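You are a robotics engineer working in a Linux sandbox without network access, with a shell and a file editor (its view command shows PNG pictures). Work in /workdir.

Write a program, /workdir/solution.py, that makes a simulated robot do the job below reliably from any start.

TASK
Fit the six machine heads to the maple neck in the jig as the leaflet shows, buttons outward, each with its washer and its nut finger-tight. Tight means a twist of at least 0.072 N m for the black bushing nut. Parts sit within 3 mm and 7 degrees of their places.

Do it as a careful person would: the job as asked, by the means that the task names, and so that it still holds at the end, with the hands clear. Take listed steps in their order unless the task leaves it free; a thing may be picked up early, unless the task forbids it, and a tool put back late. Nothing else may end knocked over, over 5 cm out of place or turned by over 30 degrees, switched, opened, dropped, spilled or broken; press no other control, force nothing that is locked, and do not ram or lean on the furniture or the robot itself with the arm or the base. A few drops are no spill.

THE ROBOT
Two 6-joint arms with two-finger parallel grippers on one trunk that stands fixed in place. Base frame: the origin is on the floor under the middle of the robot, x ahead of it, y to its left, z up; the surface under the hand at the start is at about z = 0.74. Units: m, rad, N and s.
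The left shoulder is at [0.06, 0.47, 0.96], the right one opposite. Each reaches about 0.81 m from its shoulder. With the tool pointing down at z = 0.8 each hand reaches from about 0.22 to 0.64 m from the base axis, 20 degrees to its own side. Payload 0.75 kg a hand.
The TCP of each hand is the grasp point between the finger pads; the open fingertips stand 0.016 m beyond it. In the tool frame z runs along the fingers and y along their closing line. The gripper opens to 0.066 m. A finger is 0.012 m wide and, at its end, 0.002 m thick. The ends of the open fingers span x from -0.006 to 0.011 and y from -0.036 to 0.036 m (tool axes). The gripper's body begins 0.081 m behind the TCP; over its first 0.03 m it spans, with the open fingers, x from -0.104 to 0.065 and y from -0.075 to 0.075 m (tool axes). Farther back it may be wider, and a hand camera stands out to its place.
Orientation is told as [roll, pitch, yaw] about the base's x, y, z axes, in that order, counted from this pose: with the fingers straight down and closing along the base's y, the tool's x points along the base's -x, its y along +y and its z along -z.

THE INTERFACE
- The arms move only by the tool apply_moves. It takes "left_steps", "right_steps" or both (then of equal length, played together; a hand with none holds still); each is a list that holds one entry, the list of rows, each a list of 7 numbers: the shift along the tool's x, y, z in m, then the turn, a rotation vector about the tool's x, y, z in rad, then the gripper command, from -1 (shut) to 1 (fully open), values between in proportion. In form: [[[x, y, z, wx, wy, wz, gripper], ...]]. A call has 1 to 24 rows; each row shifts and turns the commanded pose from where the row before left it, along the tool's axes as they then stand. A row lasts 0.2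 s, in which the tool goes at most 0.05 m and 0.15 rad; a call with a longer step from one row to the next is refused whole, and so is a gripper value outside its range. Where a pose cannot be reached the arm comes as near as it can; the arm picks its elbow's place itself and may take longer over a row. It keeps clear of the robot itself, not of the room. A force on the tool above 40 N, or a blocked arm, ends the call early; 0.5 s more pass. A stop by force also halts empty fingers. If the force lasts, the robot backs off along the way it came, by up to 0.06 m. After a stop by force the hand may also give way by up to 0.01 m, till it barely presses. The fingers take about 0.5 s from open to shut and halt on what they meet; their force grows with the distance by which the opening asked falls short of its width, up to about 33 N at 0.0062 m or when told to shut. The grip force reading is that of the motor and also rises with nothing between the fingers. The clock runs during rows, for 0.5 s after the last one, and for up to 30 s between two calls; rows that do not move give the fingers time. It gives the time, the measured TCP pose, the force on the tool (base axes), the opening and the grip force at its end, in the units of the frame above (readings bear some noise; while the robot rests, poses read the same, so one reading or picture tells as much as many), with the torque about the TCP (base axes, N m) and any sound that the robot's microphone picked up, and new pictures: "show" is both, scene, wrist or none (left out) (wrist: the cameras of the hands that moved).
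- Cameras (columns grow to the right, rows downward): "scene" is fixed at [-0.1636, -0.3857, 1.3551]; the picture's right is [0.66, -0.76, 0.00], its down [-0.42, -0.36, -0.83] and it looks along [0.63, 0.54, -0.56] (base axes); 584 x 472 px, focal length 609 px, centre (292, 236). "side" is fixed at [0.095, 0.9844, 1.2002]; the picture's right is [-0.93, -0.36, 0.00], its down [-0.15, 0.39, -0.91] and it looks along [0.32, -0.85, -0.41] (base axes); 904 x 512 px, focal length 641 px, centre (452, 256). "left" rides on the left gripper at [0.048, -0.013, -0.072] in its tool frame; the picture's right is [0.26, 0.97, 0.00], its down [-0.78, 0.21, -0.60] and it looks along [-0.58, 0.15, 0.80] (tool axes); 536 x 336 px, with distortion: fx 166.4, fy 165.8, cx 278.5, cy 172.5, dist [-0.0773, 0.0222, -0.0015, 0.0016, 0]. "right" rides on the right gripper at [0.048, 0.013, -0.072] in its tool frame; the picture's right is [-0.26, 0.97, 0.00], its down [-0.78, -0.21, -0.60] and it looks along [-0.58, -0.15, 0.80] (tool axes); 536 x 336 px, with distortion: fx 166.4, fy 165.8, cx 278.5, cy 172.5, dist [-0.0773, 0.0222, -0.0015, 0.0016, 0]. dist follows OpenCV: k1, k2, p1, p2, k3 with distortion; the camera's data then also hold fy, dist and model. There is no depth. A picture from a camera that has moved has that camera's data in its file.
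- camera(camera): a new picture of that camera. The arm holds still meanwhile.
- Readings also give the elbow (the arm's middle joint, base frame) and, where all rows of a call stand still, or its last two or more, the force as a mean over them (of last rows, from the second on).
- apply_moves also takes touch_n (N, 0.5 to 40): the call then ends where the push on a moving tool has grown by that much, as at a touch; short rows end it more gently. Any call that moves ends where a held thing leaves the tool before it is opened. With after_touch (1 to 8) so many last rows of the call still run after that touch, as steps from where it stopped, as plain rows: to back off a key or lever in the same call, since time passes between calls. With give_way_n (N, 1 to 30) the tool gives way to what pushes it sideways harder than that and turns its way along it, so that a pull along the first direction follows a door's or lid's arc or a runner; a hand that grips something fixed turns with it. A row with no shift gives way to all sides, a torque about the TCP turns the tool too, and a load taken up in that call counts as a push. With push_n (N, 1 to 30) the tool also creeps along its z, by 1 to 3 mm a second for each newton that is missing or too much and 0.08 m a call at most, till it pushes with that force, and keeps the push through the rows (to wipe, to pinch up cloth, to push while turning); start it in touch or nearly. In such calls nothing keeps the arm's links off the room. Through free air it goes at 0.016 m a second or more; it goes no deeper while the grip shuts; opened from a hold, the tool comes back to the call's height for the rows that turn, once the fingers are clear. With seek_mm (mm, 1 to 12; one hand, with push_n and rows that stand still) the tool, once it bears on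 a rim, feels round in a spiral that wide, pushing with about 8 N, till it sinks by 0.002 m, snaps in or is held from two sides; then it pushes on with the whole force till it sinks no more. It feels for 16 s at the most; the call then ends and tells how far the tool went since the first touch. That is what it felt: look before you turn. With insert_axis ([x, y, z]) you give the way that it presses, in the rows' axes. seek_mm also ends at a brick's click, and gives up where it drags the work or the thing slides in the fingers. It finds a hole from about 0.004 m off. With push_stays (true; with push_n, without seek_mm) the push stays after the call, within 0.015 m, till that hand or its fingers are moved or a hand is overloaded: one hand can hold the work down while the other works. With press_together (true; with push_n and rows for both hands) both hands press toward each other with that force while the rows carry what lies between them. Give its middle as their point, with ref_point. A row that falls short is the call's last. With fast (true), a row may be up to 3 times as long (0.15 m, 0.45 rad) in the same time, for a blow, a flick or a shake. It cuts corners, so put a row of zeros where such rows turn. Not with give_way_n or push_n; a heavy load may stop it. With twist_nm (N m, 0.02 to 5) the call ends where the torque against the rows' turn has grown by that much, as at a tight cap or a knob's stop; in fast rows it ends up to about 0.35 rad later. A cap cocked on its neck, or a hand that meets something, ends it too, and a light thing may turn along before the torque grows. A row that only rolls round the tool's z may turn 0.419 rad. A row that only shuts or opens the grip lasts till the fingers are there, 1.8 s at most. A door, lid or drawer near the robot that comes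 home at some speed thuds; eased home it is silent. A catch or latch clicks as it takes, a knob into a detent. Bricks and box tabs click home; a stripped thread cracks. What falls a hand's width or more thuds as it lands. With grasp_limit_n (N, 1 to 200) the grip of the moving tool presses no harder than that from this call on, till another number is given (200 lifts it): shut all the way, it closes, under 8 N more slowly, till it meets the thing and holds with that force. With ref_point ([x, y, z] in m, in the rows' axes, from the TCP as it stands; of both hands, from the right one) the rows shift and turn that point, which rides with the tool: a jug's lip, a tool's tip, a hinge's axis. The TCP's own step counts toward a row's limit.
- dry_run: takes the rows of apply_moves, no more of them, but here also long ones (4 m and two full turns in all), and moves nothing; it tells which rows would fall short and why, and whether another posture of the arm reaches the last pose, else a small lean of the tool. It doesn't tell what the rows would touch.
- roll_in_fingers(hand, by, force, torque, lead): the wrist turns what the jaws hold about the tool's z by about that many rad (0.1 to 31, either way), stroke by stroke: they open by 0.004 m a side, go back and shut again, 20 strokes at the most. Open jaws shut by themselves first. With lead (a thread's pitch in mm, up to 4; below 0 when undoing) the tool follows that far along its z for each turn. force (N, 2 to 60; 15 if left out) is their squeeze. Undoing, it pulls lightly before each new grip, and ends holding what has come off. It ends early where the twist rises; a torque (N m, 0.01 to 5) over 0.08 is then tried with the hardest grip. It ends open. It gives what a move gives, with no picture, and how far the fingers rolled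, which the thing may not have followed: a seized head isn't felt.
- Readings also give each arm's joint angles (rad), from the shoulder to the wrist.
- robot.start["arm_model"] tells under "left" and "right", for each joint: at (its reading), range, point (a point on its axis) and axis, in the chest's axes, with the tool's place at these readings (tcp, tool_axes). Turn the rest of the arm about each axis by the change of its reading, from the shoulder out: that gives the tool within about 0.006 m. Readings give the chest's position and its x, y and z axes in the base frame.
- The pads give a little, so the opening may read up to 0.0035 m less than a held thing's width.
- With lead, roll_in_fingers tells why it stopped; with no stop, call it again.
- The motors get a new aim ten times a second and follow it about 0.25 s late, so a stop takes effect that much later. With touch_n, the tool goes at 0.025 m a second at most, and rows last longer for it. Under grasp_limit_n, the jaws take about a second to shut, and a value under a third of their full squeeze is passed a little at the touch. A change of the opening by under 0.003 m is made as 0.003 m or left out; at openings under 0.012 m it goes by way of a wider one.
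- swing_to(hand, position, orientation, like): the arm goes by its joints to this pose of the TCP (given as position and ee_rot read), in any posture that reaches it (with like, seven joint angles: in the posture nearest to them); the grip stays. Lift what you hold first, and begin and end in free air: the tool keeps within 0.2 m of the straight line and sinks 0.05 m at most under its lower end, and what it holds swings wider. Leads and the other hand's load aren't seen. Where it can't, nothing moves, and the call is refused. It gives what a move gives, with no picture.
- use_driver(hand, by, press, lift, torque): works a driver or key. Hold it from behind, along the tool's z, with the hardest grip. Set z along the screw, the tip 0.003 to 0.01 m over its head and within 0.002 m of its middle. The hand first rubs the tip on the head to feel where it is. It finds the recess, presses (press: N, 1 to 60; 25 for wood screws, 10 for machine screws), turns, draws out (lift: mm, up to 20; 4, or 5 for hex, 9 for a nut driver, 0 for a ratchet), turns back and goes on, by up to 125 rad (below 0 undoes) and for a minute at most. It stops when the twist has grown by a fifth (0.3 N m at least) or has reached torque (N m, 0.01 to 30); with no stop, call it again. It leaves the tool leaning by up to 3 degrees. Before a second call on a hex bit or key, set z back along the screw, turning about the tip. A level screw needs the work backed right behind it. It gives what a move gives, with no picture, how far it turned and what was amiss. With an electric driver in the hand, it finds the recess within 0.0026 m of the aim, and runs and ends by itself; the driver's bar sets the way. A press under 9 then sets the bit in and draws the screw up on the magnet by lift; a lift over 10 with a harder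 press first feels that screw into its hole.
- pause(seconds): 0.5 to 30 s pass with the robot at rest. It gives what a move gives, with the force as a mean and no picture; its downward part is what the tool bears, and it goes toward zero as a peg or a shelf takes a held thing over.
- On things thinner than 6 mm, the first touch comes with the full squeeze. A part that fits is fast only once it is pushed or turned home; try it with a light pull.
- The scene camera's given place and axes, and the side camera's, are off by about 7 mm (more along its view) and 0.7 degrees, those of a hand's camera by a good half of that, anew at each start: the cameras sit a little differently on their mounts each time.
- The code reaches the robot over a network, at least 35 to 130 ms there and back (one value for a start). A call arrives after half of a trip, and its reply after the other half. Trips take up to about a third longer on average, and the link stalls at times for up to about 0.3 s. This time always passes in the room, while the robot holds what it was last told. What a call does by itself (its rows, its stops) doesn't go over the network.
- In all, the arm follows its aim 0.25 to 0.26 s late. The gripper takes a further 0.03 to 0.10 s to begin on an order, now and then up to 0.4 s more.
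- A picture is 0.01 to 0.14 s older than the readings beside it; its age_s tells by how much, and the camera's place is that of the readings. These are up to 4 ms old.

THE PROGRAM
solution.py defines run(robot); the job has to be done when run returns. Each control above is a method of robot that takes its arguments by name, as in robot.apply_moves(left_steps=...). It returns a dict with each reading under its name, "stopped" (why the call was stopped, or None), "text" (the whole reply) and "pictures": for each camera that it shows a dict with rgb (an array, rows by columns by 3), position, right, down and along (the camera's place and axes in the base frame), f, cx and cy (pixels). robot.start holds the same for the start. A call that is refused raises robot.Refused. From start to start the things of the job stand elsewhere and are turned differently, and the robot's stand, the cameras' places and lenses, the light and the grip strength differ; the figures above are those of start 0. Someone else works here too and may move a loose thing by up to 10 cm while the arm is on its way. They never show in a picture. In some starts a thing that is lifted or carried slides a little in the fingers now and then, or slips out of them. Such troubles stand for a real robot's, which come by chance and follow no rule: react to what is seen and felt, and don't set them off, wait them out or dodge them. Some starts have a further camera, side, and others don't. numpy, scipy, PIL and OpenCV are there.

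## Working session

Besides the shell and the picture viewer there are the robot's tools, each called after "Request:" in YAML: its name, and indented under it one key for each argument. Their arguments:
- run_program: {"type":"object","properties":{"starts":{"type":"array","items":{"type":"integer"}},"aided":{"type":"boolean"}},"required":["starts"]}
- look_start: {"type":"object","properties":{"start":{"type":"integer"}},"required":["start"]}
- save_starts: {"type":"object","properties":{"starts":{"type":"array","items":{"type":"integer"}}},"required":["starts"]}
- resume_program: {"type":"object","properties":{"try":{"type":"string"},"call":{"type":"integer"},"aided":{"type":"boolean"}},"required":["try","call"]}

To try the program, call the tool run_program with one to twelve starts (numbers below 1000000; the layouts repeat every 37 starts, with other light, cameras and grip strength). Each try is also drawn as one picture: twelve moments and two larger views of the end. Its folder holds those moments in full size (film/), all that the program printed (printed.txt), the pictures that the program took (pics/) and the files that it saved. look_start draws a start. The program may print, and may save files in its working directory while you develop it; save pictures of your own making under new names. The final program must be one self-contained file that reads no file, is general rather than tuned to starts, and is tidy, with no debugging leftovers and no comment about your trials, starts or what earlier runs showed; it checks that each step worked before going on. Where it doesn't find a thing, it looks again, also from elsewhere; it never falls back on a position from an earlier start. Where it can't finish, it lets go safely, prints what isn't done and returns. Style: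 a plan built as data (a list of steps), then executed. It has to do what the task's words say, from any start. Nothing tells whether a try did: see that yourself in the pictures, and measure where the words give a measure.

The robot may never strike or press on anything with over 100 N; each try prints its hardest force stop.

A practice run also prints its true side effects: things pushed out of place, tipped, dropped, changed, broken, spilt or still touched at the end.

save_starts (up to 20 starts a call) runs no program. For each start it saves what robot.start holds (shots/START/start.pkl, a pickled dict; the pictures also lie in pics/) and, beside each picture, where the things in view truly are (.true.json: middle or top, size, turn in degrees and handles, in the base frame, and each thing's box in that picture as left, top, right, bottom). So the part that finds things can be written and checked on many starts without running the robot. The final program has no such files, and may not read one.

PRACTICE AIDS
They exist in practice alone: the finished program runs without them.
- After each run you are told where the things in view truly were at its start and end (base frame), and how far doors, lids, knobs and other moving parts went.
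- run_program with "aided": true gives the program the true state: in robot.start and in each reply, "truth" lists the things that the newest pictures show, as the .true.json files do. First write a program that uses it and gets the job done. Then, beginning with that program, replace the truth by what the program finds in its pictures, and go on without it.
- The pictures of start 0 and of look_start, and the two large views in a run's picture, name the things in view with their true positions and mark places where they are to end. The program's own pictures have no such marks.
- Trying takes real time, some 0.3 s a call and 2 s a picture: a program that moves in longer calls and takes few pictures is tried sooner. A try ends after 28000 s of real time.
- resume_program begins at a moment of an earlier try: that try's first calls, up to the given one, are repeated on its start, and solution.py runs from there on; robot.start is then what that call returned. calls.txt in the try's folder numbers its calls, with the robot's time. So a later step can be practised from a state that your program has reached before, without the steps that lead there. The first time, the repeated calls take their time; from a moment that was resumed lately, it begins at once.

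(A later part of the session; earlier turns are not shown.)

```bash
cd /workdir; cat src/d_parts.py; cat t120.py
```

```text
# ------------------------------------------------------------------------------------------ the small parts

Piece = namedtuple("Piece", "corners tone hole", defaults=(None, False))
Kind = namedtuple("Kind", "name pieces period radius height")
SIGN = {"black": -1, "white": 1, "steel": 1, "maple": 1, "mirror": 0}


def prism(outline, *heights):
    return np.array([[x, y, z] for z in heights for x, y in outline]) * MM


def ring(radius, count=16):
    return [radius * along(angle)[:2] for angle in np.arange(count) * 2 * np.pi / count]


def rounded(x0, x1, half, radius):
    return [[(x0 + x1) / 2 + np.sign(x) * ((x1 - x0) / 2 - radius) + x, np.sign(y) * (half - radius) + y]
            for x, y in np.array(ring(radius, 12)) @ rot_z(15 * DEG)[:2, :2]]


def head_pieces(sunk=0.4, metal="steel", button=Piece(prism(rounded(26.6, 42, 10.7, 7), 7.5, 9.9), "white")):
    return [Piece(prism(rounded(-10, 14, 10, 2.5), sunk, 11.8), "black"),
            button,
            Piece(prism([[14, -2], [14, 2], [27, -2], [27, 2]], 6.7, 10.7)),
            Piece(prism(ring(4.5), 12, 35.5), metal),
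            Piece(prism(ring(3.0), 35.5, 46.5))]


HOUSING, BUTTON, SLEEVE = np.array([[2, 0, 6], [34.3, 0, 8.7], [0, 0, 22]]) * MM
HEAD = Kind("machine head", head_pieces(), 2 * np.pi, 17 * MM, 47 * MM)
HEAD_ON_PLATE, HEAD_IN_POCKET = (HEAD._replace(pieces=head_pieces(sunk, None)) for sunk in (0.4, 3.9))
BUTTON_ON_EDGE = Piece(np.vstack([HEAD.pieces[1].corners, prism(rounded(28.4, 40.2, 8.9, 5.2), 6.0, 11.4)]), "steel")
HEAD_ON_SIDE = HEAD._replace(pieces=head_pieces(metal=None, button=BUTTON_ON_EDGE))
EMPTY_POCKET = Kind("pocket", [Piece(prism([[x, y] for x in (-10.5, 14.5) for y in (-10.5, 10.5)], 4), "black")], np.pi, 16 * MM, 0.0)
WASHER = Kind("washer", [Piece(prism(ring(8.7, 30), 1.6), "mirror"), Piece(prism(ring(4.9, 20), 1.6), "mirror", True)], 0, 9 * MM, 2 * MM)
NUT = Kind("nut", [Piece(prism(ring(8.08, 6), 0, 7), "black")], np.pi / 3, 8.1 * MM, 7 * MM)
KINDS = HEAD, WASHER, NUT
HINT_HEIGHTS = {HEAD.name: 8 * MM, WASHER.name: 1 * MM, NUT.name: 3.5 * MM}
TUMBLES = {HEAD.name: [rot_y(lean * DEG) @ rot_z(quarter * np.pi / 2) for lean in (90, 100) for quarter in (1, 2, 3)],
           WASHER.name: [rot_y(lean * DEG) for lean in (20, 35, 50, 65)], NUT.name: [rot_y(np.pi / 2) @ rot_z(np.pi / 2)]}
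RAIL_TOP, WASHER_SEAT = 8 * MM, 38 * MM
FLOORS = (0.0, RAIL_TOP, PLATE_TOP, WASHER_SEAT)


@dataclass(eq=False)
class Part:
    """A part's frame has its origin on its axis and underside; a head's x points to its button."""
    kind: Kind
    pose: np.ndarray
    quality: float = 0.0
    floor: float = 0.0              # the height of what it lies on

    @property
    def place(self):
        return self.pose[:3, 3]

    @property
    def yaw(self):
        """The heading of its x axis; of a part that leans or lies on its side, that of its z axis."""
        return heading_of(self.pose[:, 2 if self.leans else 0])

    @property
    def leans(self):
        return bool(self.pose[2, 2] < np.cos((45 if self.kind is HEAD else 15) * DEG))

    @property
    def pieces(self):
        """Its shape, with the tones that show as it lies."""
        if self.kind is not HEAD:
            return self.kind.pieces
        return (HEAD_ON_SIDE if self.leans else HEAD_ON_PLATE if self.floor > RAIL_TOP else HEAD).pieces


def resting(kind, axes, place):
    """The pose with these axes in which a part, its origin over `place`, comes down to the height of `place`."""
    return frame(place - min((piece.corners @ axes[2]).min() for piece in kind.pieces) * UP, axes)


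def outlines(view, pieces, pose, hidden_by=()):
    """For each piece with a tone: the points of its visible silhouette, their pixels and the normals there."""
    corners = [apply(pose, piece.corners) for piece in pieces] + list(hidden_by)
    flat = [view.project(points) for points in corners]
    hulls = [cv2.convexHull(pixels.astype(np.float32), returnPoints=False).ravel() for pixels in flat]
    covers = [pixels[hull].astype(np.float32) for pixels, hull in zip(flat, hulls)]
    hollow = [piece.hole for piece in pieces] + [False] * len(hidden_by)
    for index, piece in enumerate(pieces):
        if piece.tone is None:
            continue
        hull = hulls[index]
        sides = flat[index][np.roll(hull, -1)] - flat[index][hull]
        ends = np.r_[0, np.cumsum(np.linalg.norm(sides, axis=1) + 1e-9)]
        spots = np.linspace(0, ends[-1], int(np.clip(ends[-1] / 2, 12, 60)), endpoint=False)
        side = np.searchsorted(ends, spots, "right") - 1
        share = ((spots - ends[side]) / np.diff(ends)[side])[:, None]
        points = piece.corners[hull][side] * (1 - share) + piece.corners[np.roll(hull, -1)][side] * share
        normals = unit(np.c_[sides[side, 1], -sides[side, 0]] + 1e-12) * (-1 if piece.hole else 1)
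        pixels, shown = view.project(apply(pose, points)), view.sees(apply(pose, points))
        for other, cover in enumerate(covers):
            if other != index and not hollow[other] and not (piece.hole and other < len(pieces)):
                shown &= np.array([cv2.pointPolygonTest(cover, pixel, True) for pixel in pixels.tolist()]) < -1.5
        if shown.any():
            yield piece.tone, points[shown], pixels[shown], normals[shown]


def contrast(tone, inside, outside):
    if not SIGN[tone]:
        return np.nan_to_num(np.linalg.norm((inside - outside) / (inside + outside + 1e-9), axis=-1))
    return np.nan_to_num(SIGN[tone] * (inside - outside) / (inside + outside + 1e-9))


def likeness(view, part, hidden_by):
    """How sharply the picture changes across the part's silhouette."""
    changes = [contrast(tone, *(sample(view.tones[tone], pixels + way * normals) for way in (-0.8, 0.8)))
               for tone, _, pixels, normals in outlines(view, part.pieces, part.pose, hidden_by)]
    return np.mean([np.tanh(change / 0.07).mean() for change in changes] or [0.0])


def seek(view, part, radius, yaws=(0.0,), hidden_by=()):
    """Slide and turn the part's silhouette over the picture; gives the best contrast and the pose for it."""
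    steps = np.arange(-radius, radius + 1e-9, max(MM, radius / 12))
    shifts = np.array([[x, y, 0] for x in steps for y in steps if np.hypot(x, y) <= radius + 1e-9])
    slides = (view.project(part.place + shifts) - view.project(part.place))[:, None]
    best = (-1.0, part.pose)
    for yaw in yaws:
        pose, scores = frame(part.place, rot_z(yaw) @ part.pose[:3, :3]), []
        for tone, _, pixels, normals in outlines(view, part.pieces, pose, hidden_by):
            inside, outside = (sample(view.tones[tone], pixels + way * normals + slides) for way in (-1.3, 1.8))
            scores.append(np.tanh(contrast(tone, inside, outside) / 0.2))
        if scores:
            score = np.hstack(scores).sum(1) / max(12, sum(each.shape[1] for each in scores))
            best = max(best, (score.max(), shifted(pose, shifts[score.argmax()])), key=lambda each: each[0])
    return best


ON_BENCH = np.r_[5 * MM, 5 * MM, 0.5 * MM, 0.002, 0.002, 0.2]
SURE = 0.75                 # the share of a silhouette that has to fit


def fit_part(views, part, spread, spans=(3, 2, 1.5, 1), hidden_by=(), axes=np.eye(3), trace=outlines):
    """The part's pose from its silhouettes. `spread` is the doubt of each shift and turn along `axes`."""
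    def posed(x):
        return frame(part.place + axes @ x[:3], rot(axes @ x[3:6]) @ part.pose[:3, :3])

    values, spread = np.zeros(6 + len(SIGN)), np.r_[spread, [0.25] * len(SIGN)]
    for span in spans:
        marks, expected = [], 0
        for view in views:
            for tone, points, pixels, normals in trace(view, part.pieces, posed(values), hidden_by):
                found, inside, outside, sound = edges(view.tones[tone], pixels, normals, span, SIGN[tone])
                sound &= contrast(tone, inside, outside) > 0.07
                marks.append((view, points[sound], found[sound], normals[sound], 6 + list(SIGN).index(tone)))
                expected += len(points)
        if sum(len(mark[1]) for mark in marks) < 8:
            return Part(part.kind, part.pose, 0.0, part.floor)

        def misses(x):
            pose = posed(x)
            return np.concatenate([np.sum((view.project(apply(pose, points)) - found) * normals, 1) + x[bias]
                                   for view, points, found, normals, bias in marks])

        values, _ = refine(misses, values, (0 * values, spread), max(0.5, span / 3), rounds=2)
    return Part(part.kind, posed(values), np.sum(np.abs(misses(values)) < 0.7) / max(expected, 14), part.floor)


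def hints(view, xs, ys, keen):
    """Spots in the stretch of bench `xs` by `ys` that look like a nut, a washer or a head's button."""
    step, ys = xs[1] - xs[0], ys[np.abs(ys - view.pose[1, 3]) < 0.28]
    if len(ys) < 20:
        return
    grid = np.stack(np.meshgrid(xs, ys, [0.0], indexing="ij"), -1)[:, :, 0]
    rays = grid - view.pose[:3, 3]
    usable = (view.from_above(view.clear, xs, ys, 0.0) > 0) & (unit(rays)[..., 2] < -0.55) & (np.linalg.norm(rays, axis=-1) < 0.33)
    usable = cv2.erode((usable & (rays @ view.pose[:3, 2] > 0.02)).astype(np.uint8), np.ones((17, 17), np.uint8))

    def around(tone, height, radius):
        flat = cv2.GaussianBlur(view.from_above(view.tones[tone], xs, ys, height * MM), (0, 0), 0.7 * MM / step)
        return np.array([np.roll(flat, np.round(offset * MM / step).astype(int), (0, 1)) for offset in ring(radius, 12)])

    def standing_out(tone, inside, outside):
        return np.sort(contrast(tone, inside, outside), 0)[slice(4, 10) if keen else slice(2, 7)].mean(0)

    metal, surround = around("steel", 1, 7), around("steel", 4, 13)
    wood = np.median(surround, 0) < 0.87
    colourless = contrast("steel", around("steel", 8, 4.5).mean(0), np.median(surround, 0)) > 0.06
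    for kind, least, score in [(NUT, 0.2, standing_out("black", around("black", 3.5, 5.5), around("black", 3.5, 13))),
                               (WASHER, 0.06, standing_out("steel", metal, np.maximum(surround, around("steel", 1, 1)))),
                               (HEAD, 0.18, standing_out("white", around("white", 8, 4.5), around("white", 8, 15)) * colourless)]:
        score = score * usable * wood
        for i, j in np.argwhere((score > least) & (score == cv2.dilate(score, np.ones((13, 13), np.uint8)))):
            yield score[i, j], kind, np.array([xs[i], ys[j], 0.0])


def good_views(views, place, ground):
    """The views that have `place` close by, from above and clear of the fingers and the neck; the best come first."""
    def merit(view):
        ray = view.pose[:3, 3] - place
        return ray[2] / (ray @ ray)

    around = place + prism(ring(11, 6), 4)
    showing = [view for view in views if view.sees(around).all() and merit(view) > 1.6 and not ground.hides(place, view.pose[:3, 3])]
    return sorted(showing, key=merit, reverse=True)


def sight_line(view, point, height):
    """The places, one on each level that parts may lie on, over which the line of sight to `point` passes at `height`."""
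    ray = view.pose[:3, 3] - point
    return [point + ray * (floor + height - point[2]) / ray[2] - height * UP for floor in FLOORS]


def confirm(views, part, spread):
    """Fit the part to all views; its quality is that in the two views that show it best, each allowed its own small error."""
    part = fit_part(views, part, spread)
    qualities = sorted(fit_part([view], part, np.r_[[MM] * 3, [0.02] * 3], (2, 1.5, 1)).quality for view in views)
    return Part(part.kind, part.pose, np.mean(qualities[-2:]), part.floor)


def best_of(guesses, spread, radius):
    """The best fit from the most promising `guesses`, each of which is a part with the views that show it."""
    sought = sorted(((*seek(views[0], part, radius), views, part) for views, part in guesses), key=lambda each: -each[0])
    parts = [confirm(views, Part(part.kind, pose, floor=part.floor), spread)
             for score, pose, views, part in sought[:1 + len(guesses) // 12] if score > 0.3]
    return max(parts, key=lambda part: part.quality, default=Part(WASHER, np.eye(4)))


def upright_poses(kind, place, mark):
    """The poses in which a part stands with its `mark` over `place`."""
    yaws = np.arange(0, 360, 10) * DEG if kind is HEAD else (0.0, 0.35, 0.7) if kind is NUT else (0.0,)
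    return [frame(place - rot_z(yaw) @ (mark * [1, 1, 0]), rot_z(yaw)) for yaw in yaws]


def identify(views, kind, poses):
    """The upright part that best fits near one of the `poses`."""
    return best_of([(views, Part(kind, pose, floor=pose[2, 3])) for pose in poses], ON_BENCH * [1, 1, 3, 1, 1, 1], 4 * MM)


def tumbled(views, kind, place):
    """The part that best fits near `place` if it lies on its side or leans on something."""
    def showing(pose):
        return [view for view in views if kind is not WASHER or unit(view.pose[:3, 3] - place) @ pose[:3, 2] > 0.45]

    middle = kind.pieces[0].corners.mean(0)
    turns = [rot_z(yaw) @ axes for axes in TUMBLES[kind.name] for yaw in np.arange(0, 360, 10 if kind is HEAD else 30) * DEG]
    poses = [resting(kind, axes, place - axes @ middle * [1, 1, 0]) for axes in turns]
    guesses = [(showing(pose)[:3], Part(kind, pose, floor=place[2])) for pose in poses if len(showing(pose)) > 1]
    part = best_of(guesses, np.r_[4 * MM, 4 * MM, 1.5 * MM, 0.2, 0.2, 0.2], 6 * MM)
    grounded = abs((resting(kind, part.pose[:3, :3], place) - part.pose)[2, 3]) < 2.5 * MM
    return part if grounded and part.leans and len(showing(part.pose)) > 1 else Part(kind, part.pose)


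def find_parts(views, xs, ys, ground, keen, lacking):
    """All heads, washers and nuts that the views show in the stretch of bench `xs` by `ys`.

    A `keen` search follows fainter hints. `lacking` tells from the upright parts of which kinds some may have tumbled.
    """
    def untried(what, place, count=3):
        fresh = not any(what == other and np.linalg.norm(place - known) < 6 * MM for other, known in tried)
        tried.extend([(what, place)] * fresh)
        return good_views(views, place, ground)[:count] if fresh else []

    def sure():
        return distinct(part for part in parts if part.quality > SURE)

    tried, parts = [], []
    found = sorted(((*hint, view) for view in views for hint in hints(view, xs, ys, keen)), key=lambda hint: -hint[0])
    for _, kind, spot, view in found:
        for place in sight_line(view, spot + HINT_HEIGHTS[kind.name] * UP, HINT_HEIGHTS[kind.name]):
            poses = [pose for pose in upright_poses(kind, place, BUTTON * (kind is HEAD)) if ground.bears(pose[:3, 3])]
            if poses and (seen_by := untried(kind.name, place)):
                parts.append(identify(seen_by, kind, poses))
    for kind, (_, hint, spot, view) in itertools.product(lacking([part for part in sure() if part.quality > 0.9]), found):
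        for place in sight_line(view, spot + HINT_HEIGHTS[hint.name] * UP, 7 * MM) if hint is (WASHER if kind is WASHER else NUT) else []:
            taken = any(part.quality > 0.9 and covers(part, place) for part in parts)
            possible = ground.props(place) if kind is WASHER else ground.bears(place)
            if possible and not taken and (seen_by := untried("tumbled " + kind.name, place, 6)):
                parts.append(tumbled(seen_by, kind, place))
                if kind is HEAD:
                    parts.append(identify(seen_by[:3], kind, upright_poses(kind, place, HOUSING)))
    return sure()


def covers(part, place):
    spots = [(part.place, 0.8 * part.kind.radius)] + [(apply(part.pose, point), 8 * MM) for point in (BUTTON, SLEEVE) if part.kind is HEAD]
    return any(apart(place, spot) < radius + 4 * MM for spot, radius in spots)


def distinct(parts):
    """The best of each group of sightings that lay claim to the same place."""
    kept = []
    for part in sorted(parts, key=lambda part: (part.kind is not HEAD, 0.05 * part.leans - part.quality)):
        if not any(covers(other, part.place) or other.kind is part.kind is HEAD and covers(other, apply(part.pose, BUTTON))
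                   for other in kept):
            kept.append(part)
    return kept


def steel_round(view, post):
    """Tells whether the headstock looks like steel all round the `post`, as far as it can be seen."""
    shaft = cv2.convexHull(view.project(post + np.vstack([prism(ring(4.5), 38, 47.5), prism(ring(3.0), 59)])).astype(np.float32))

    def tones(points):
        pixels = view.project(points)
        shown = view.sees(points) & (np.array([cv2.pointPolygonTest(shaft, pixel, True) for pixel in pixels.tolist()]) < -1.0)
        return sample(view.tones["steel"], pixels[shown])

    washer, maple = tones(post + prism(ring(6.9, 24), 40.2)), tones(post + prism(ring(12, 24), 38.6))
    log('  steel', len(washer), len(maple), len(washer) and len(maple) and round(np.percentile(washer, 25) / np.median(maple), 2))
    return min(len(washer), len(maple)) >= 6 and np.percentile(washer, 25) > 1.12 * np.median(maple)


def finger_blocks(view):
    return [apply(view.tips, finger_corners(view.width, side, 0.04)) for side in (-1, 1)]


def hand_heading(pose):
    return heading_of(np.cross(pose[:3, 1], UP))


def in_fingers(view, kind, held):
    """The part as the view shows it between the fingertips, where it may lie farther in or out than its pose `held`."""
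    fingers, axes, pose = finger_blocks(view), rot_z(hand_heading(view.tips)), view.tips @ held
    slides = np.arange(-1, 1.01, 1 / 16) * (4 * MM if kind is WASHER else 6 * MM)
    slid = max((shifted(pose, slide * axes[:, 0]) for slide in slides), key=lambda pose: likeness(view, Part(kind, pose), fingers))
    if kind is WASHER:
        return fit_part([view], Part(kind, slid), np.r_[MM, 0.3 * MM, 0.1 * MM, 0.02, 0.05, 0.01], (1.5, 1), fingers, axes)
    spread = np.r_[1.5 * MM, 0.15 * MM, 0.3 * MM, 0.02, 0.03, 0.03]
    near, far = (fit_part([view], Part(kind, start), spread, hidden_by=fingers, axes=axes) for start in (pose, slid))
    return far if far.quality > near.quality + 0.12 else near
from ov import *
from t116 import tilt,comp
W=pickle.load(open('hoverw.pkl','rb'))
SOLID=WASHER._replace(pieces=[Piece(prism(ring(8.7,30),0,1.6),"mirror")])
UNDER=WASHER._replace(pieces=[Piece(prism(ring(8.7,30),0),"mirror"),Piece(prism(ring(4.9,20),0),"mirror",True)])
slides=np.arange(-1,1.01,1/16)*4*MM
for o in W:
    v=o['view'];F=finger_blocks(v);a=o['prior'][:3,0]
    o['L']=np.array([[likeness(v,Part(k,shifted(o['prior'],s*a)),F) for s in slides] for k in(WASHER,SOLID,UNDER)])
pickle.dump(W,open('hoverw2.pkl','wb'))
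def est(o,w,pr,fit=True,cache={}):
    k=int((np.array(w)@o['L']/sum(w)-pr*((slides/MM-.5)/4)**2).argmax());key=(id(o),k)
    if not fit:return slides[k]/MM,0
    if key not in cache:
        v=o['view'];A=o['prior'][:3,:3]
        p=fit_part([v],Part(WASHER,shifted(o['prior'],slides[k]*A[:,0])),np.r_[MM,.3*MM,.1*MM,.02,.05,.01],(1.5,1),finger_blocks(v),A)
        cache[key]=((p.place-o['prior'][:3,3])@A[:,0]/MM,p.quality)
    return cache[key]
for w in((1,0,0),(1,.5,0),(1,1,0),(1,2,0),(1,0,.5),(1,1,.5),(0,1,0)):
    for pr in(0,.1):
        s=f'{w} {pr}: '
        for lo,hi in((0,15),(15,27),(27,60)):
            R=np.array([(o['d']-est(o,w,pr)[0],est(o,w,pr)[1]) for o in W if lo<=tilt(o)<hi]);E=R[:,0]
            s+=f'| mean {E.mean():5.2f} sd {E.std():.2f} [{E.min():.1f},{E.max():.1f}] q {R[:,1].mean():.2f} low {(R[:,1]<.52).sum()} '
        print(s)
```

```bash
cd /workdir; wc -l src/*.py; grep -n "^def \|^class \|    def " src/*.py | sed -n 1,260p
```

```text
   126 src/a_base.py
   294 src/b_arm.py
   235 src/c_view.py
   328 src/d_parts.py
    88 src/d_partsneck.py
   129 src/e_cell.py
   289 src/f_plan.py
   504 src/g_job.py
   185 src/h_neck.py
   157 src/i_posts.py
    53 src/j_run.py
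  2388 total
src/a_base.py:25:class Setback(Exception):
src/a_base.py:31:def rot(vector):
src/a_base.py:35:def rotvec(matrix):
src/a_base.py:43:def rot_y(angle):
src/a_base.py:48:def rot_z(angle):
src/a_base.py:53:def frame(place=(0, 0, 0), axes=None):
src/a_base.py:61:def inverse(pose):
src/a_base.py:65:def apply(pose, points):
src/a_base.py:69:def twist(six):
src/a_base.py:73:def untwist(pose):
src/a_base.py:77:def shifted(pose, by):
src/a_base.py:81:def at_height(pose, height):
src/a_base.py:85:def between(a, b, share):
src/a_base.py:90:def wrap(angle, period=2 * np.pi):
src/a_base.py:94:def unit(vector):
src/a_base.py:98:def heading_of(vector):
src/a_base.py:102:def along(heading):
src/a_base.py:106:def apart(a, b):
src/a_base.py:110:def cheapest(options):
src/a_base.py:114:def spiral(radius, turns=3):
src/a_base.py:122:def hand_axes(heading, tilt=0.0):
src/b_arm.py:15:def wrist_reach(q):
src/b_arm.py:19:def hindrance(reply):
src/b_arm.py:24:class Arm:
src/b_arm.py:27:    def __init__(self, robot, side):
src/b_arm.py:43:    def forward(self, q, jacobian=False):
src/b_arm.py:58:    def backward(self, tcp):
src/b_arm.py:71:    def read(self, reply):
src/b_arm.py:85:    def footing(self, errors):
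src/b_arm.py:88:    def camera_pose(self, q, errors, base):
src/b_arm.py:91:    def pose_at(self, q):
src/b_arm.py:95:    def pose(self):
src/b_arm.py:99:    def root(self):
src/b_arm.py:102:    def solve(self, pose, slack=0.0):
src/b_arm.py:111:    def joints_for(self, pose):
src/b_arm.py:119:    def dead_band(self, q):
src/b_arm.py:125:    def efforts(self):
src/b_arm.py:131:    def rows(self, aims):
src/b_arm.py:136:    def took(self, reply, aim, free):
src/b_arm.py:149:    def play(self, aims, free=True, look=False, **options):
src/b_arm.py:160:    def line(self, goals, stride, start=None):
src/b_arm.py:172:    def arc(self, end, height):
src/b_arm.py:182:    def aims_along(self, path, anchor, force=0.0):
src/b_arm.py:195:    def bracing(self, q, force):
src/b_arm.py:198:    def in_rows(self, aims):
src/b_arm.py:209:    def follow(self, path, rest=0, anchor=None, force=0.0, **options):
src/b_arm.py:214:    def press(self, force, toward=None, **options):
src/b_arm.py:219:    def move(self, *goals, stride=0.03, **options):
src/b_arm.py:222:    def hold(self, rows=1, **options):
src/b_arm.py:225:    def slopes_at(self, q, point):
src/b_arm.py:232:    def nudge(self, effect, miss):
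src/b_arm.py:246:    def settle(self, goal, across, height, turn, tries):
src/b_arm.py:255:    def swoop(self, goal, above, below):
src/b_arm.py:271:    def stir(self, goal, point, offsets, force=0.0):
src/b_arm.py:279:    def grip(self, opening, force=None, **options):
src/b_arm.py:286:    def look(self):
src/b_arm.py:291:    def seen(self):
src/c_view.py:3:def finger_corners(width, side, length=0.025):
src/c_view.py:12:def sample(image, pixels):
src/c_view.py:18:class View:
src/c_view.py:21:    def __init__(self, picture, arm):
src/c_view.py:29:    def locate(self):
src/c_view.py:35:    def tones(self):
src/c_view.py:43:    def clear(self):
src/c_view.py:52:    def sees(self, points):
src/c_view.py:56:    def project(self, points, pose=None):
src/c_view.py:67:    def from_above(self, image, xs, ys, height):
src/c_view.py:73:    def across(self, points, tangents, outward, pose=None):
src/c_view.py:81:def edges(image, pixels, normals, span, sign=1):
src/c_view.py:99:def refine(misses, start, prior, softness, rounds=3):
src/c_view.py:117:def rectangle(centre, size, count, margin):
src/c_view.py:128:def plate_edges():
src/c_view.py:135:def grainy(image, grain):
src/c_view.py:140:def spot_plate(view, xs, ys):
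src/c_view.py:160:def fit_plate(view, pose, spans=(6, 4, 3, 2, 2)):
src/c_view.py:171:        def misses(x):
src/c_view.py:183:def fit_fingers(views):
src/c_view.py:202:        def misses(x):
src/c_view.py:213:def calibrate(arms, sightings, mounts):
src/c_view.py:217:    def unpack(x):
src/c_view.py:220:    def misses(x):
src/d_parts.py:9:def prism(outline, *heights):
src/d_parts.py:13:def ring(radius, count=16):
src/d_parts.py:17:def rounded(x0, x1, half, radius):
src/d_parts.py:22:def head_pieces(sunk=0.4, metal="steel", button=Piece(prism(rounded(26.6, 42, 10.7, 7), 7.5, 9.9), "white")):
src/d_parts.py:47:class Part:
src/d_parts.py:55:    def place(self):
src/d_parts.py:59:    def yaw(self):
src/d_parts.py:64:    def leans(self):
src/d_parts.py:68:    def pieces(self):
src/d_parts.py:75:def resting(kind, axes, place):
src/d_parts.py:80:def outlines(view, pieces, pose, hidden_by=()):
src/d_parts.py:106:def contrast(tone, inside, outside):
src/d_parts.py:112:def likeness(view, part, hidden_by):
src/d_parts.py:119:def seek(view, part, radius, yaws=(0.0,), hidden_by=()):
src/d_parts.py:140:def fit_part(views, part, spread, spans=(3, 2, 1.5, 1), hidden_by=(), axes=np.eye(3), trace=outlines):
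src/d_parts.py:142:    def posed(x):
src/d_parts.py:157:        def misses(x):
src/d_parts.py:166:def hints(view, xs, ys, keen):
src/d_parts.py:176:    def around(tone, height, radius):
src/d_parts.py:180:    def standing_out(tone, inside, outside):
src/d_parts.py:194:def good_views(views, place, ground):
src/d_parts.py:196:    def merit(view):
src/d_parts.py:205:def sight_line(view, point, height):
src/d_parts.py:211:def confirm(views, part, spread):
src/d_parts.py:218:def best_of(guesses, spread, radius):
src/d_parts.py:226:def upright_poses(kind, place, mark):
src/d_parts.py:232:def identify(views, kind, poses):
src/d_parts.py:237:def tumbled(views, kind, place):
src/d_parts.py:239:    def showing(pose):
src/d_parts.py:251:def find_parts(views, xs, ys, ground, keen, lacking):
src/d_parts.py:256:    def untried(what, place, count=3):
src/d_parts.py:261:    def sure():
src/d_parts.py:282:def covers(part, place):
src/d_parts.py:287:def distinct(parts):
src/d_parts.py:297:def steel_round(view, post):
src/d_parts.py:301:    def tones(points):
src/d_parts.py:311:def finger_blocks(view):
src/d_parts.py:315:def hand_heading(pose):
src/d_parts.py:319:def in_fingers(view, kind, held):
src/d_partsneck.py:15:def border(corners, spacing):
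src/d_partsneck.py:26:def neck_edges():
src/d_partsneck.py:27:    def circles(centres, radius, way):
src/d_partsneck.py:37:def neck_outlines(view, _, pose, hidden_by=(), reach=1.0):
src/d_partsneck.py:48:def headstock_pattern(local):
src/d_partsneck.py:56:def spot_neck(views, xs, ys, height):
src/d_partsneck.py:73:def fit_neck(views, pose, spread):
src/d_partsneck.py:84:def lying(point, toward, at=0.0):
src/e_cell.py:6:class Cell:
src/e_cell.py:9:    def __init__(self, robot):
src/e_cell.py:15:    def time(self):
src/e_cell.py:18:    def other(self, arm):
src/e_cell.py:21:    def nearer(self, place):
src/e_cell.py:24:    def park(self, arm):
src/e_cell.py:29:    def rise(self, arm, height):
src/e_cell.py:37:    def within_reach(arm, pose, elbow=0.52, slack=-0.02):
src/e_cell.py:45:    def travel(self, arm, goal, opening=None, height=TRAVEL_HEIGHT, yields=True, **options):
src/e_cell.py:58:    def vantage(self, arm, target, distance, swing=0.0, tilt=0.0, aside=0.0):
src/e_cell.py:73:    def snap(self, arm, pose, opening=None, **options):
src/e_cell.py:77:    def find_jig(self):
src/e_cell.py:88:    def sight_plate(self, view, doubt):
src/e_cell.py:96:    def calibrate(self):
src/e_cell.py:111:    def recalibrate(self):
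src/e_cell.py:116:    def register(self, view):
src/e_cell.py:125:    def look_at(self, place, distance=0.21, swing=0.0, arm=None):
src/f_plan.py:4:def slab(x0, x1, y0, y1, top):
src/f_plan.py:18:class Ground:
src/f_plan.py:23:    def __init__(self, blocks):
src/f_plan.py:30:    def cells(self, points):
src/f_plan.py:33:    def top(self, points, widened=0):
src/f_plan.py:36:    def bears(self, place):
src/f_plan.py:41:    def props(self, place):
src/f_plan.py:46:    def hides(self, place, eye):
src/f_plan.py:51:    def crowding(self, points, floor=0.0):
src/f_plan.py:61:def hand_points(*openings):
src/f_plan.py:82:def grip_pose(kind, place, heading, tilt):
src/f_plan.py:89:def strain(arm, pose, slack=0.0):
src/f_plan.py:101:def grip_cost(arm, kind, pose, ground, floor=0.0):
src/f_plan.py:107:def grip_costs(arm, kind, place, ground):
src/f_plan.py:116:def foothold(part):
src/f_plan.py:124:def taking_costs(arm, part, ground):
src/f_plan.py:141:def best_carry(arm, part, taking, target, leaving):
src/f_plan.py:143:    def turned(costs, angle):
src/f_plan.py:159:def best_hook(arms, ground, start, way):
src/f_plan.py:161:    def cost(arm, pose):
src/f_plan.py:178:def stroke_costs(costs, steps):
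src/f_plan.py:183:def to_flats(heading, nut):
src/f_plan.py:189:class Strokes:
src/f_plan.py:197:    def pose(self, nut, turn):
src/f_plan.py:201:    def sweep(self, nut, end):
src/f_plan.py:207:def best_strokes(poses, post, nut):
src/f_plan.py:209:    def costs(arm, steps):
src/f_plan.py:221:def neck_hold(spot, pitch, roll):
src/f_plan.py:227:def best_hold(arm, ground, spots, pitches, course):
src/f_plan.py:229:    def cost(spot, pitch, roll):
src/f_plan.py:249:def borne(spot, prop):
src/f_plan.py:258:def heel_course(neck):
src/f_plan.py:274:def headstock_course(neck):
src/f_plan.py:284:def aside_course(neck):
src/g_job.py:24:def blocks_of(part):
src/g_job.py:28:def footprint(kind, pose):
src/g_job.py:32:def tilt_index(pose):
src/g_job.py:36:class Job(Cell):
src/g_job.py:39:    def __init__(self, robot):
src/g_job.py:51:    def count(self, *what):
src/g_job.py:56:    def ground(self, *without, more=()):
src/g_job.py:61:    def lacking(self, kind, loose=None):
src/g_job.py:64:    def doubted(self, part):
src/g_job.py:67:    def loose_in(self, views, ys, keen=True):
src/g_job.py:68:        def new(part):
src/g_job.py:72:        def lacking(upright):
src/g_job.py:77:    def note(self, parts):
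src/g_job.py:83:    def survey(self, kinds=KINDS):
src/g_job.py:97:    def look_round(self, place):
src/g_job.py:109:    def free_spots(self, kind, ground, count=6):
src/g_job.py:111:        def cost(spot):
src/g_job.py:121:    def ways_to_take(self, parts):
src/g_job.py:128:    def relays(self, kind, taking, target=None, leaving=None):
src/g_job.py:139:    def plan_carry(self, kind, target, leaving):
src/g_job.py:163:    def fetch(self, kind, target, leaving):
src/g_job.py:177:    def make_room(self):
src/g_job.py:179:        def shut_in(part):
src/g_job.py:197:    def drag(self, start, way, ground):
src/g_job.py:208:    def draw_out(self, part):
src/g_job.py:210:        def cost(way):
src/g_job.py:223:    def ease(self, part):
src/g_job.py:233:    def relocate(self, part, view):
src/g_job.py:243:    def touch_down(self, arm, goal, start=0.0, look=False):
src/g_job.py:253:    def pick_up(self, carry):
src/g_job.py:260:        def goal():
src/g_job.py:291:    def stand_astride(self, arm, part, goal):
src/g_job.py:307:    def holds(self):
src/g_job.py:311:    def check_grip(self):
src/g_job.py:315:    def inspect(self, view):
src/g_job.py:326:    def insist(self, view):
src/g_job.py:331:    def holding_at(self, pose, rise=0.0):
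src/g_job.py:335:    def carried(self):
src/g_job.py:338:    def headroom(self, goal):
src/g_job.py:352:    def bring(self, pose):
src/g_job.py:365:    def let_go(self, pose):
src/g_job.py:371:    def lay_down(self, pose, wary=True):
src/g_job.py:389:    def put_aside(self):
src/g_job.py:391:        def cost(laid):
src/g_job.py:406:    def recover(self):
src/g_job.py:425:    def stand_clear(self):
src/g_job.py:432:    def sight_seat(self, seat, view):
src/g_job.py:442:    def lower_head(self, seat):
src/g_job.py:444:        def sunk():
src/g_job.py:465:    def check_heads(self):
src/g_job.py:472:        def shows(model, seat):
src/g_job.py:495:    def seat_head(self, rank):
src/h_neck.py:4:    def find_neck(self, views):
src/h_neck.py:6:        def guesses():
src/h_neck.py:23:    def neck_is_down(self):
src/h_neck.py:26:    def look_for_neck(self):
src/h_neck.py:31:    def grasp_neck(self, arm, hold):
src/h_neck.py:51:    def carry_neck(self, arm, hold, pose, prop, stride=0.008, free=True):
src/h_neck.py:59:    def take_neck_back(self):
src/h_neck.py:70:    def release_neck(self, arm):
src/h_neck.py:76:    def move_neck(self, course_of, spots, pitches):
src/h_neck.py:85:    def uncover_heads(self):
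src/h_neck.py:95:    def heel_rests(self):
src/h_neck.py:99:    def draw_heel_in(self):
src/h_neck.py:107:    def rest_heel(self):
src/h_neck.py:114:    def watch_headstock(self, hold, first):
src/h_neck.py:133:    def lower_neck(self):
src/h_neck.py:163:    def align_neck(self):
src/i_posts.py:4:    def post_costs(self, kind, index, height):
src/i_posts.py:9:    def slip_over(self, pose):
src/i_posts.py:25:    def seen_on_post(self, view, kind, index, height, doubt=0.3 * MM):
src/i_posts.py:35:    def press_washer(self, index):
src/i_posts.py:57:    def fit_washer(self, index):
src/i_posts.py:58:        def lies_flat(view, quality):
src/i_posts.py:80:    def start_nut(self, index):
src/i_posts.py:105:    def stroke_nut(self, nut, strokes, warily):
src/i_posts.py:135:    def tighten_nut(self, index):
src/j_run.py:23:def attempt(job, what, action, *arguments):
src/j_run.py:34:def carry_out(job, plan):
src/j_run.py:49:def run(robot):
```

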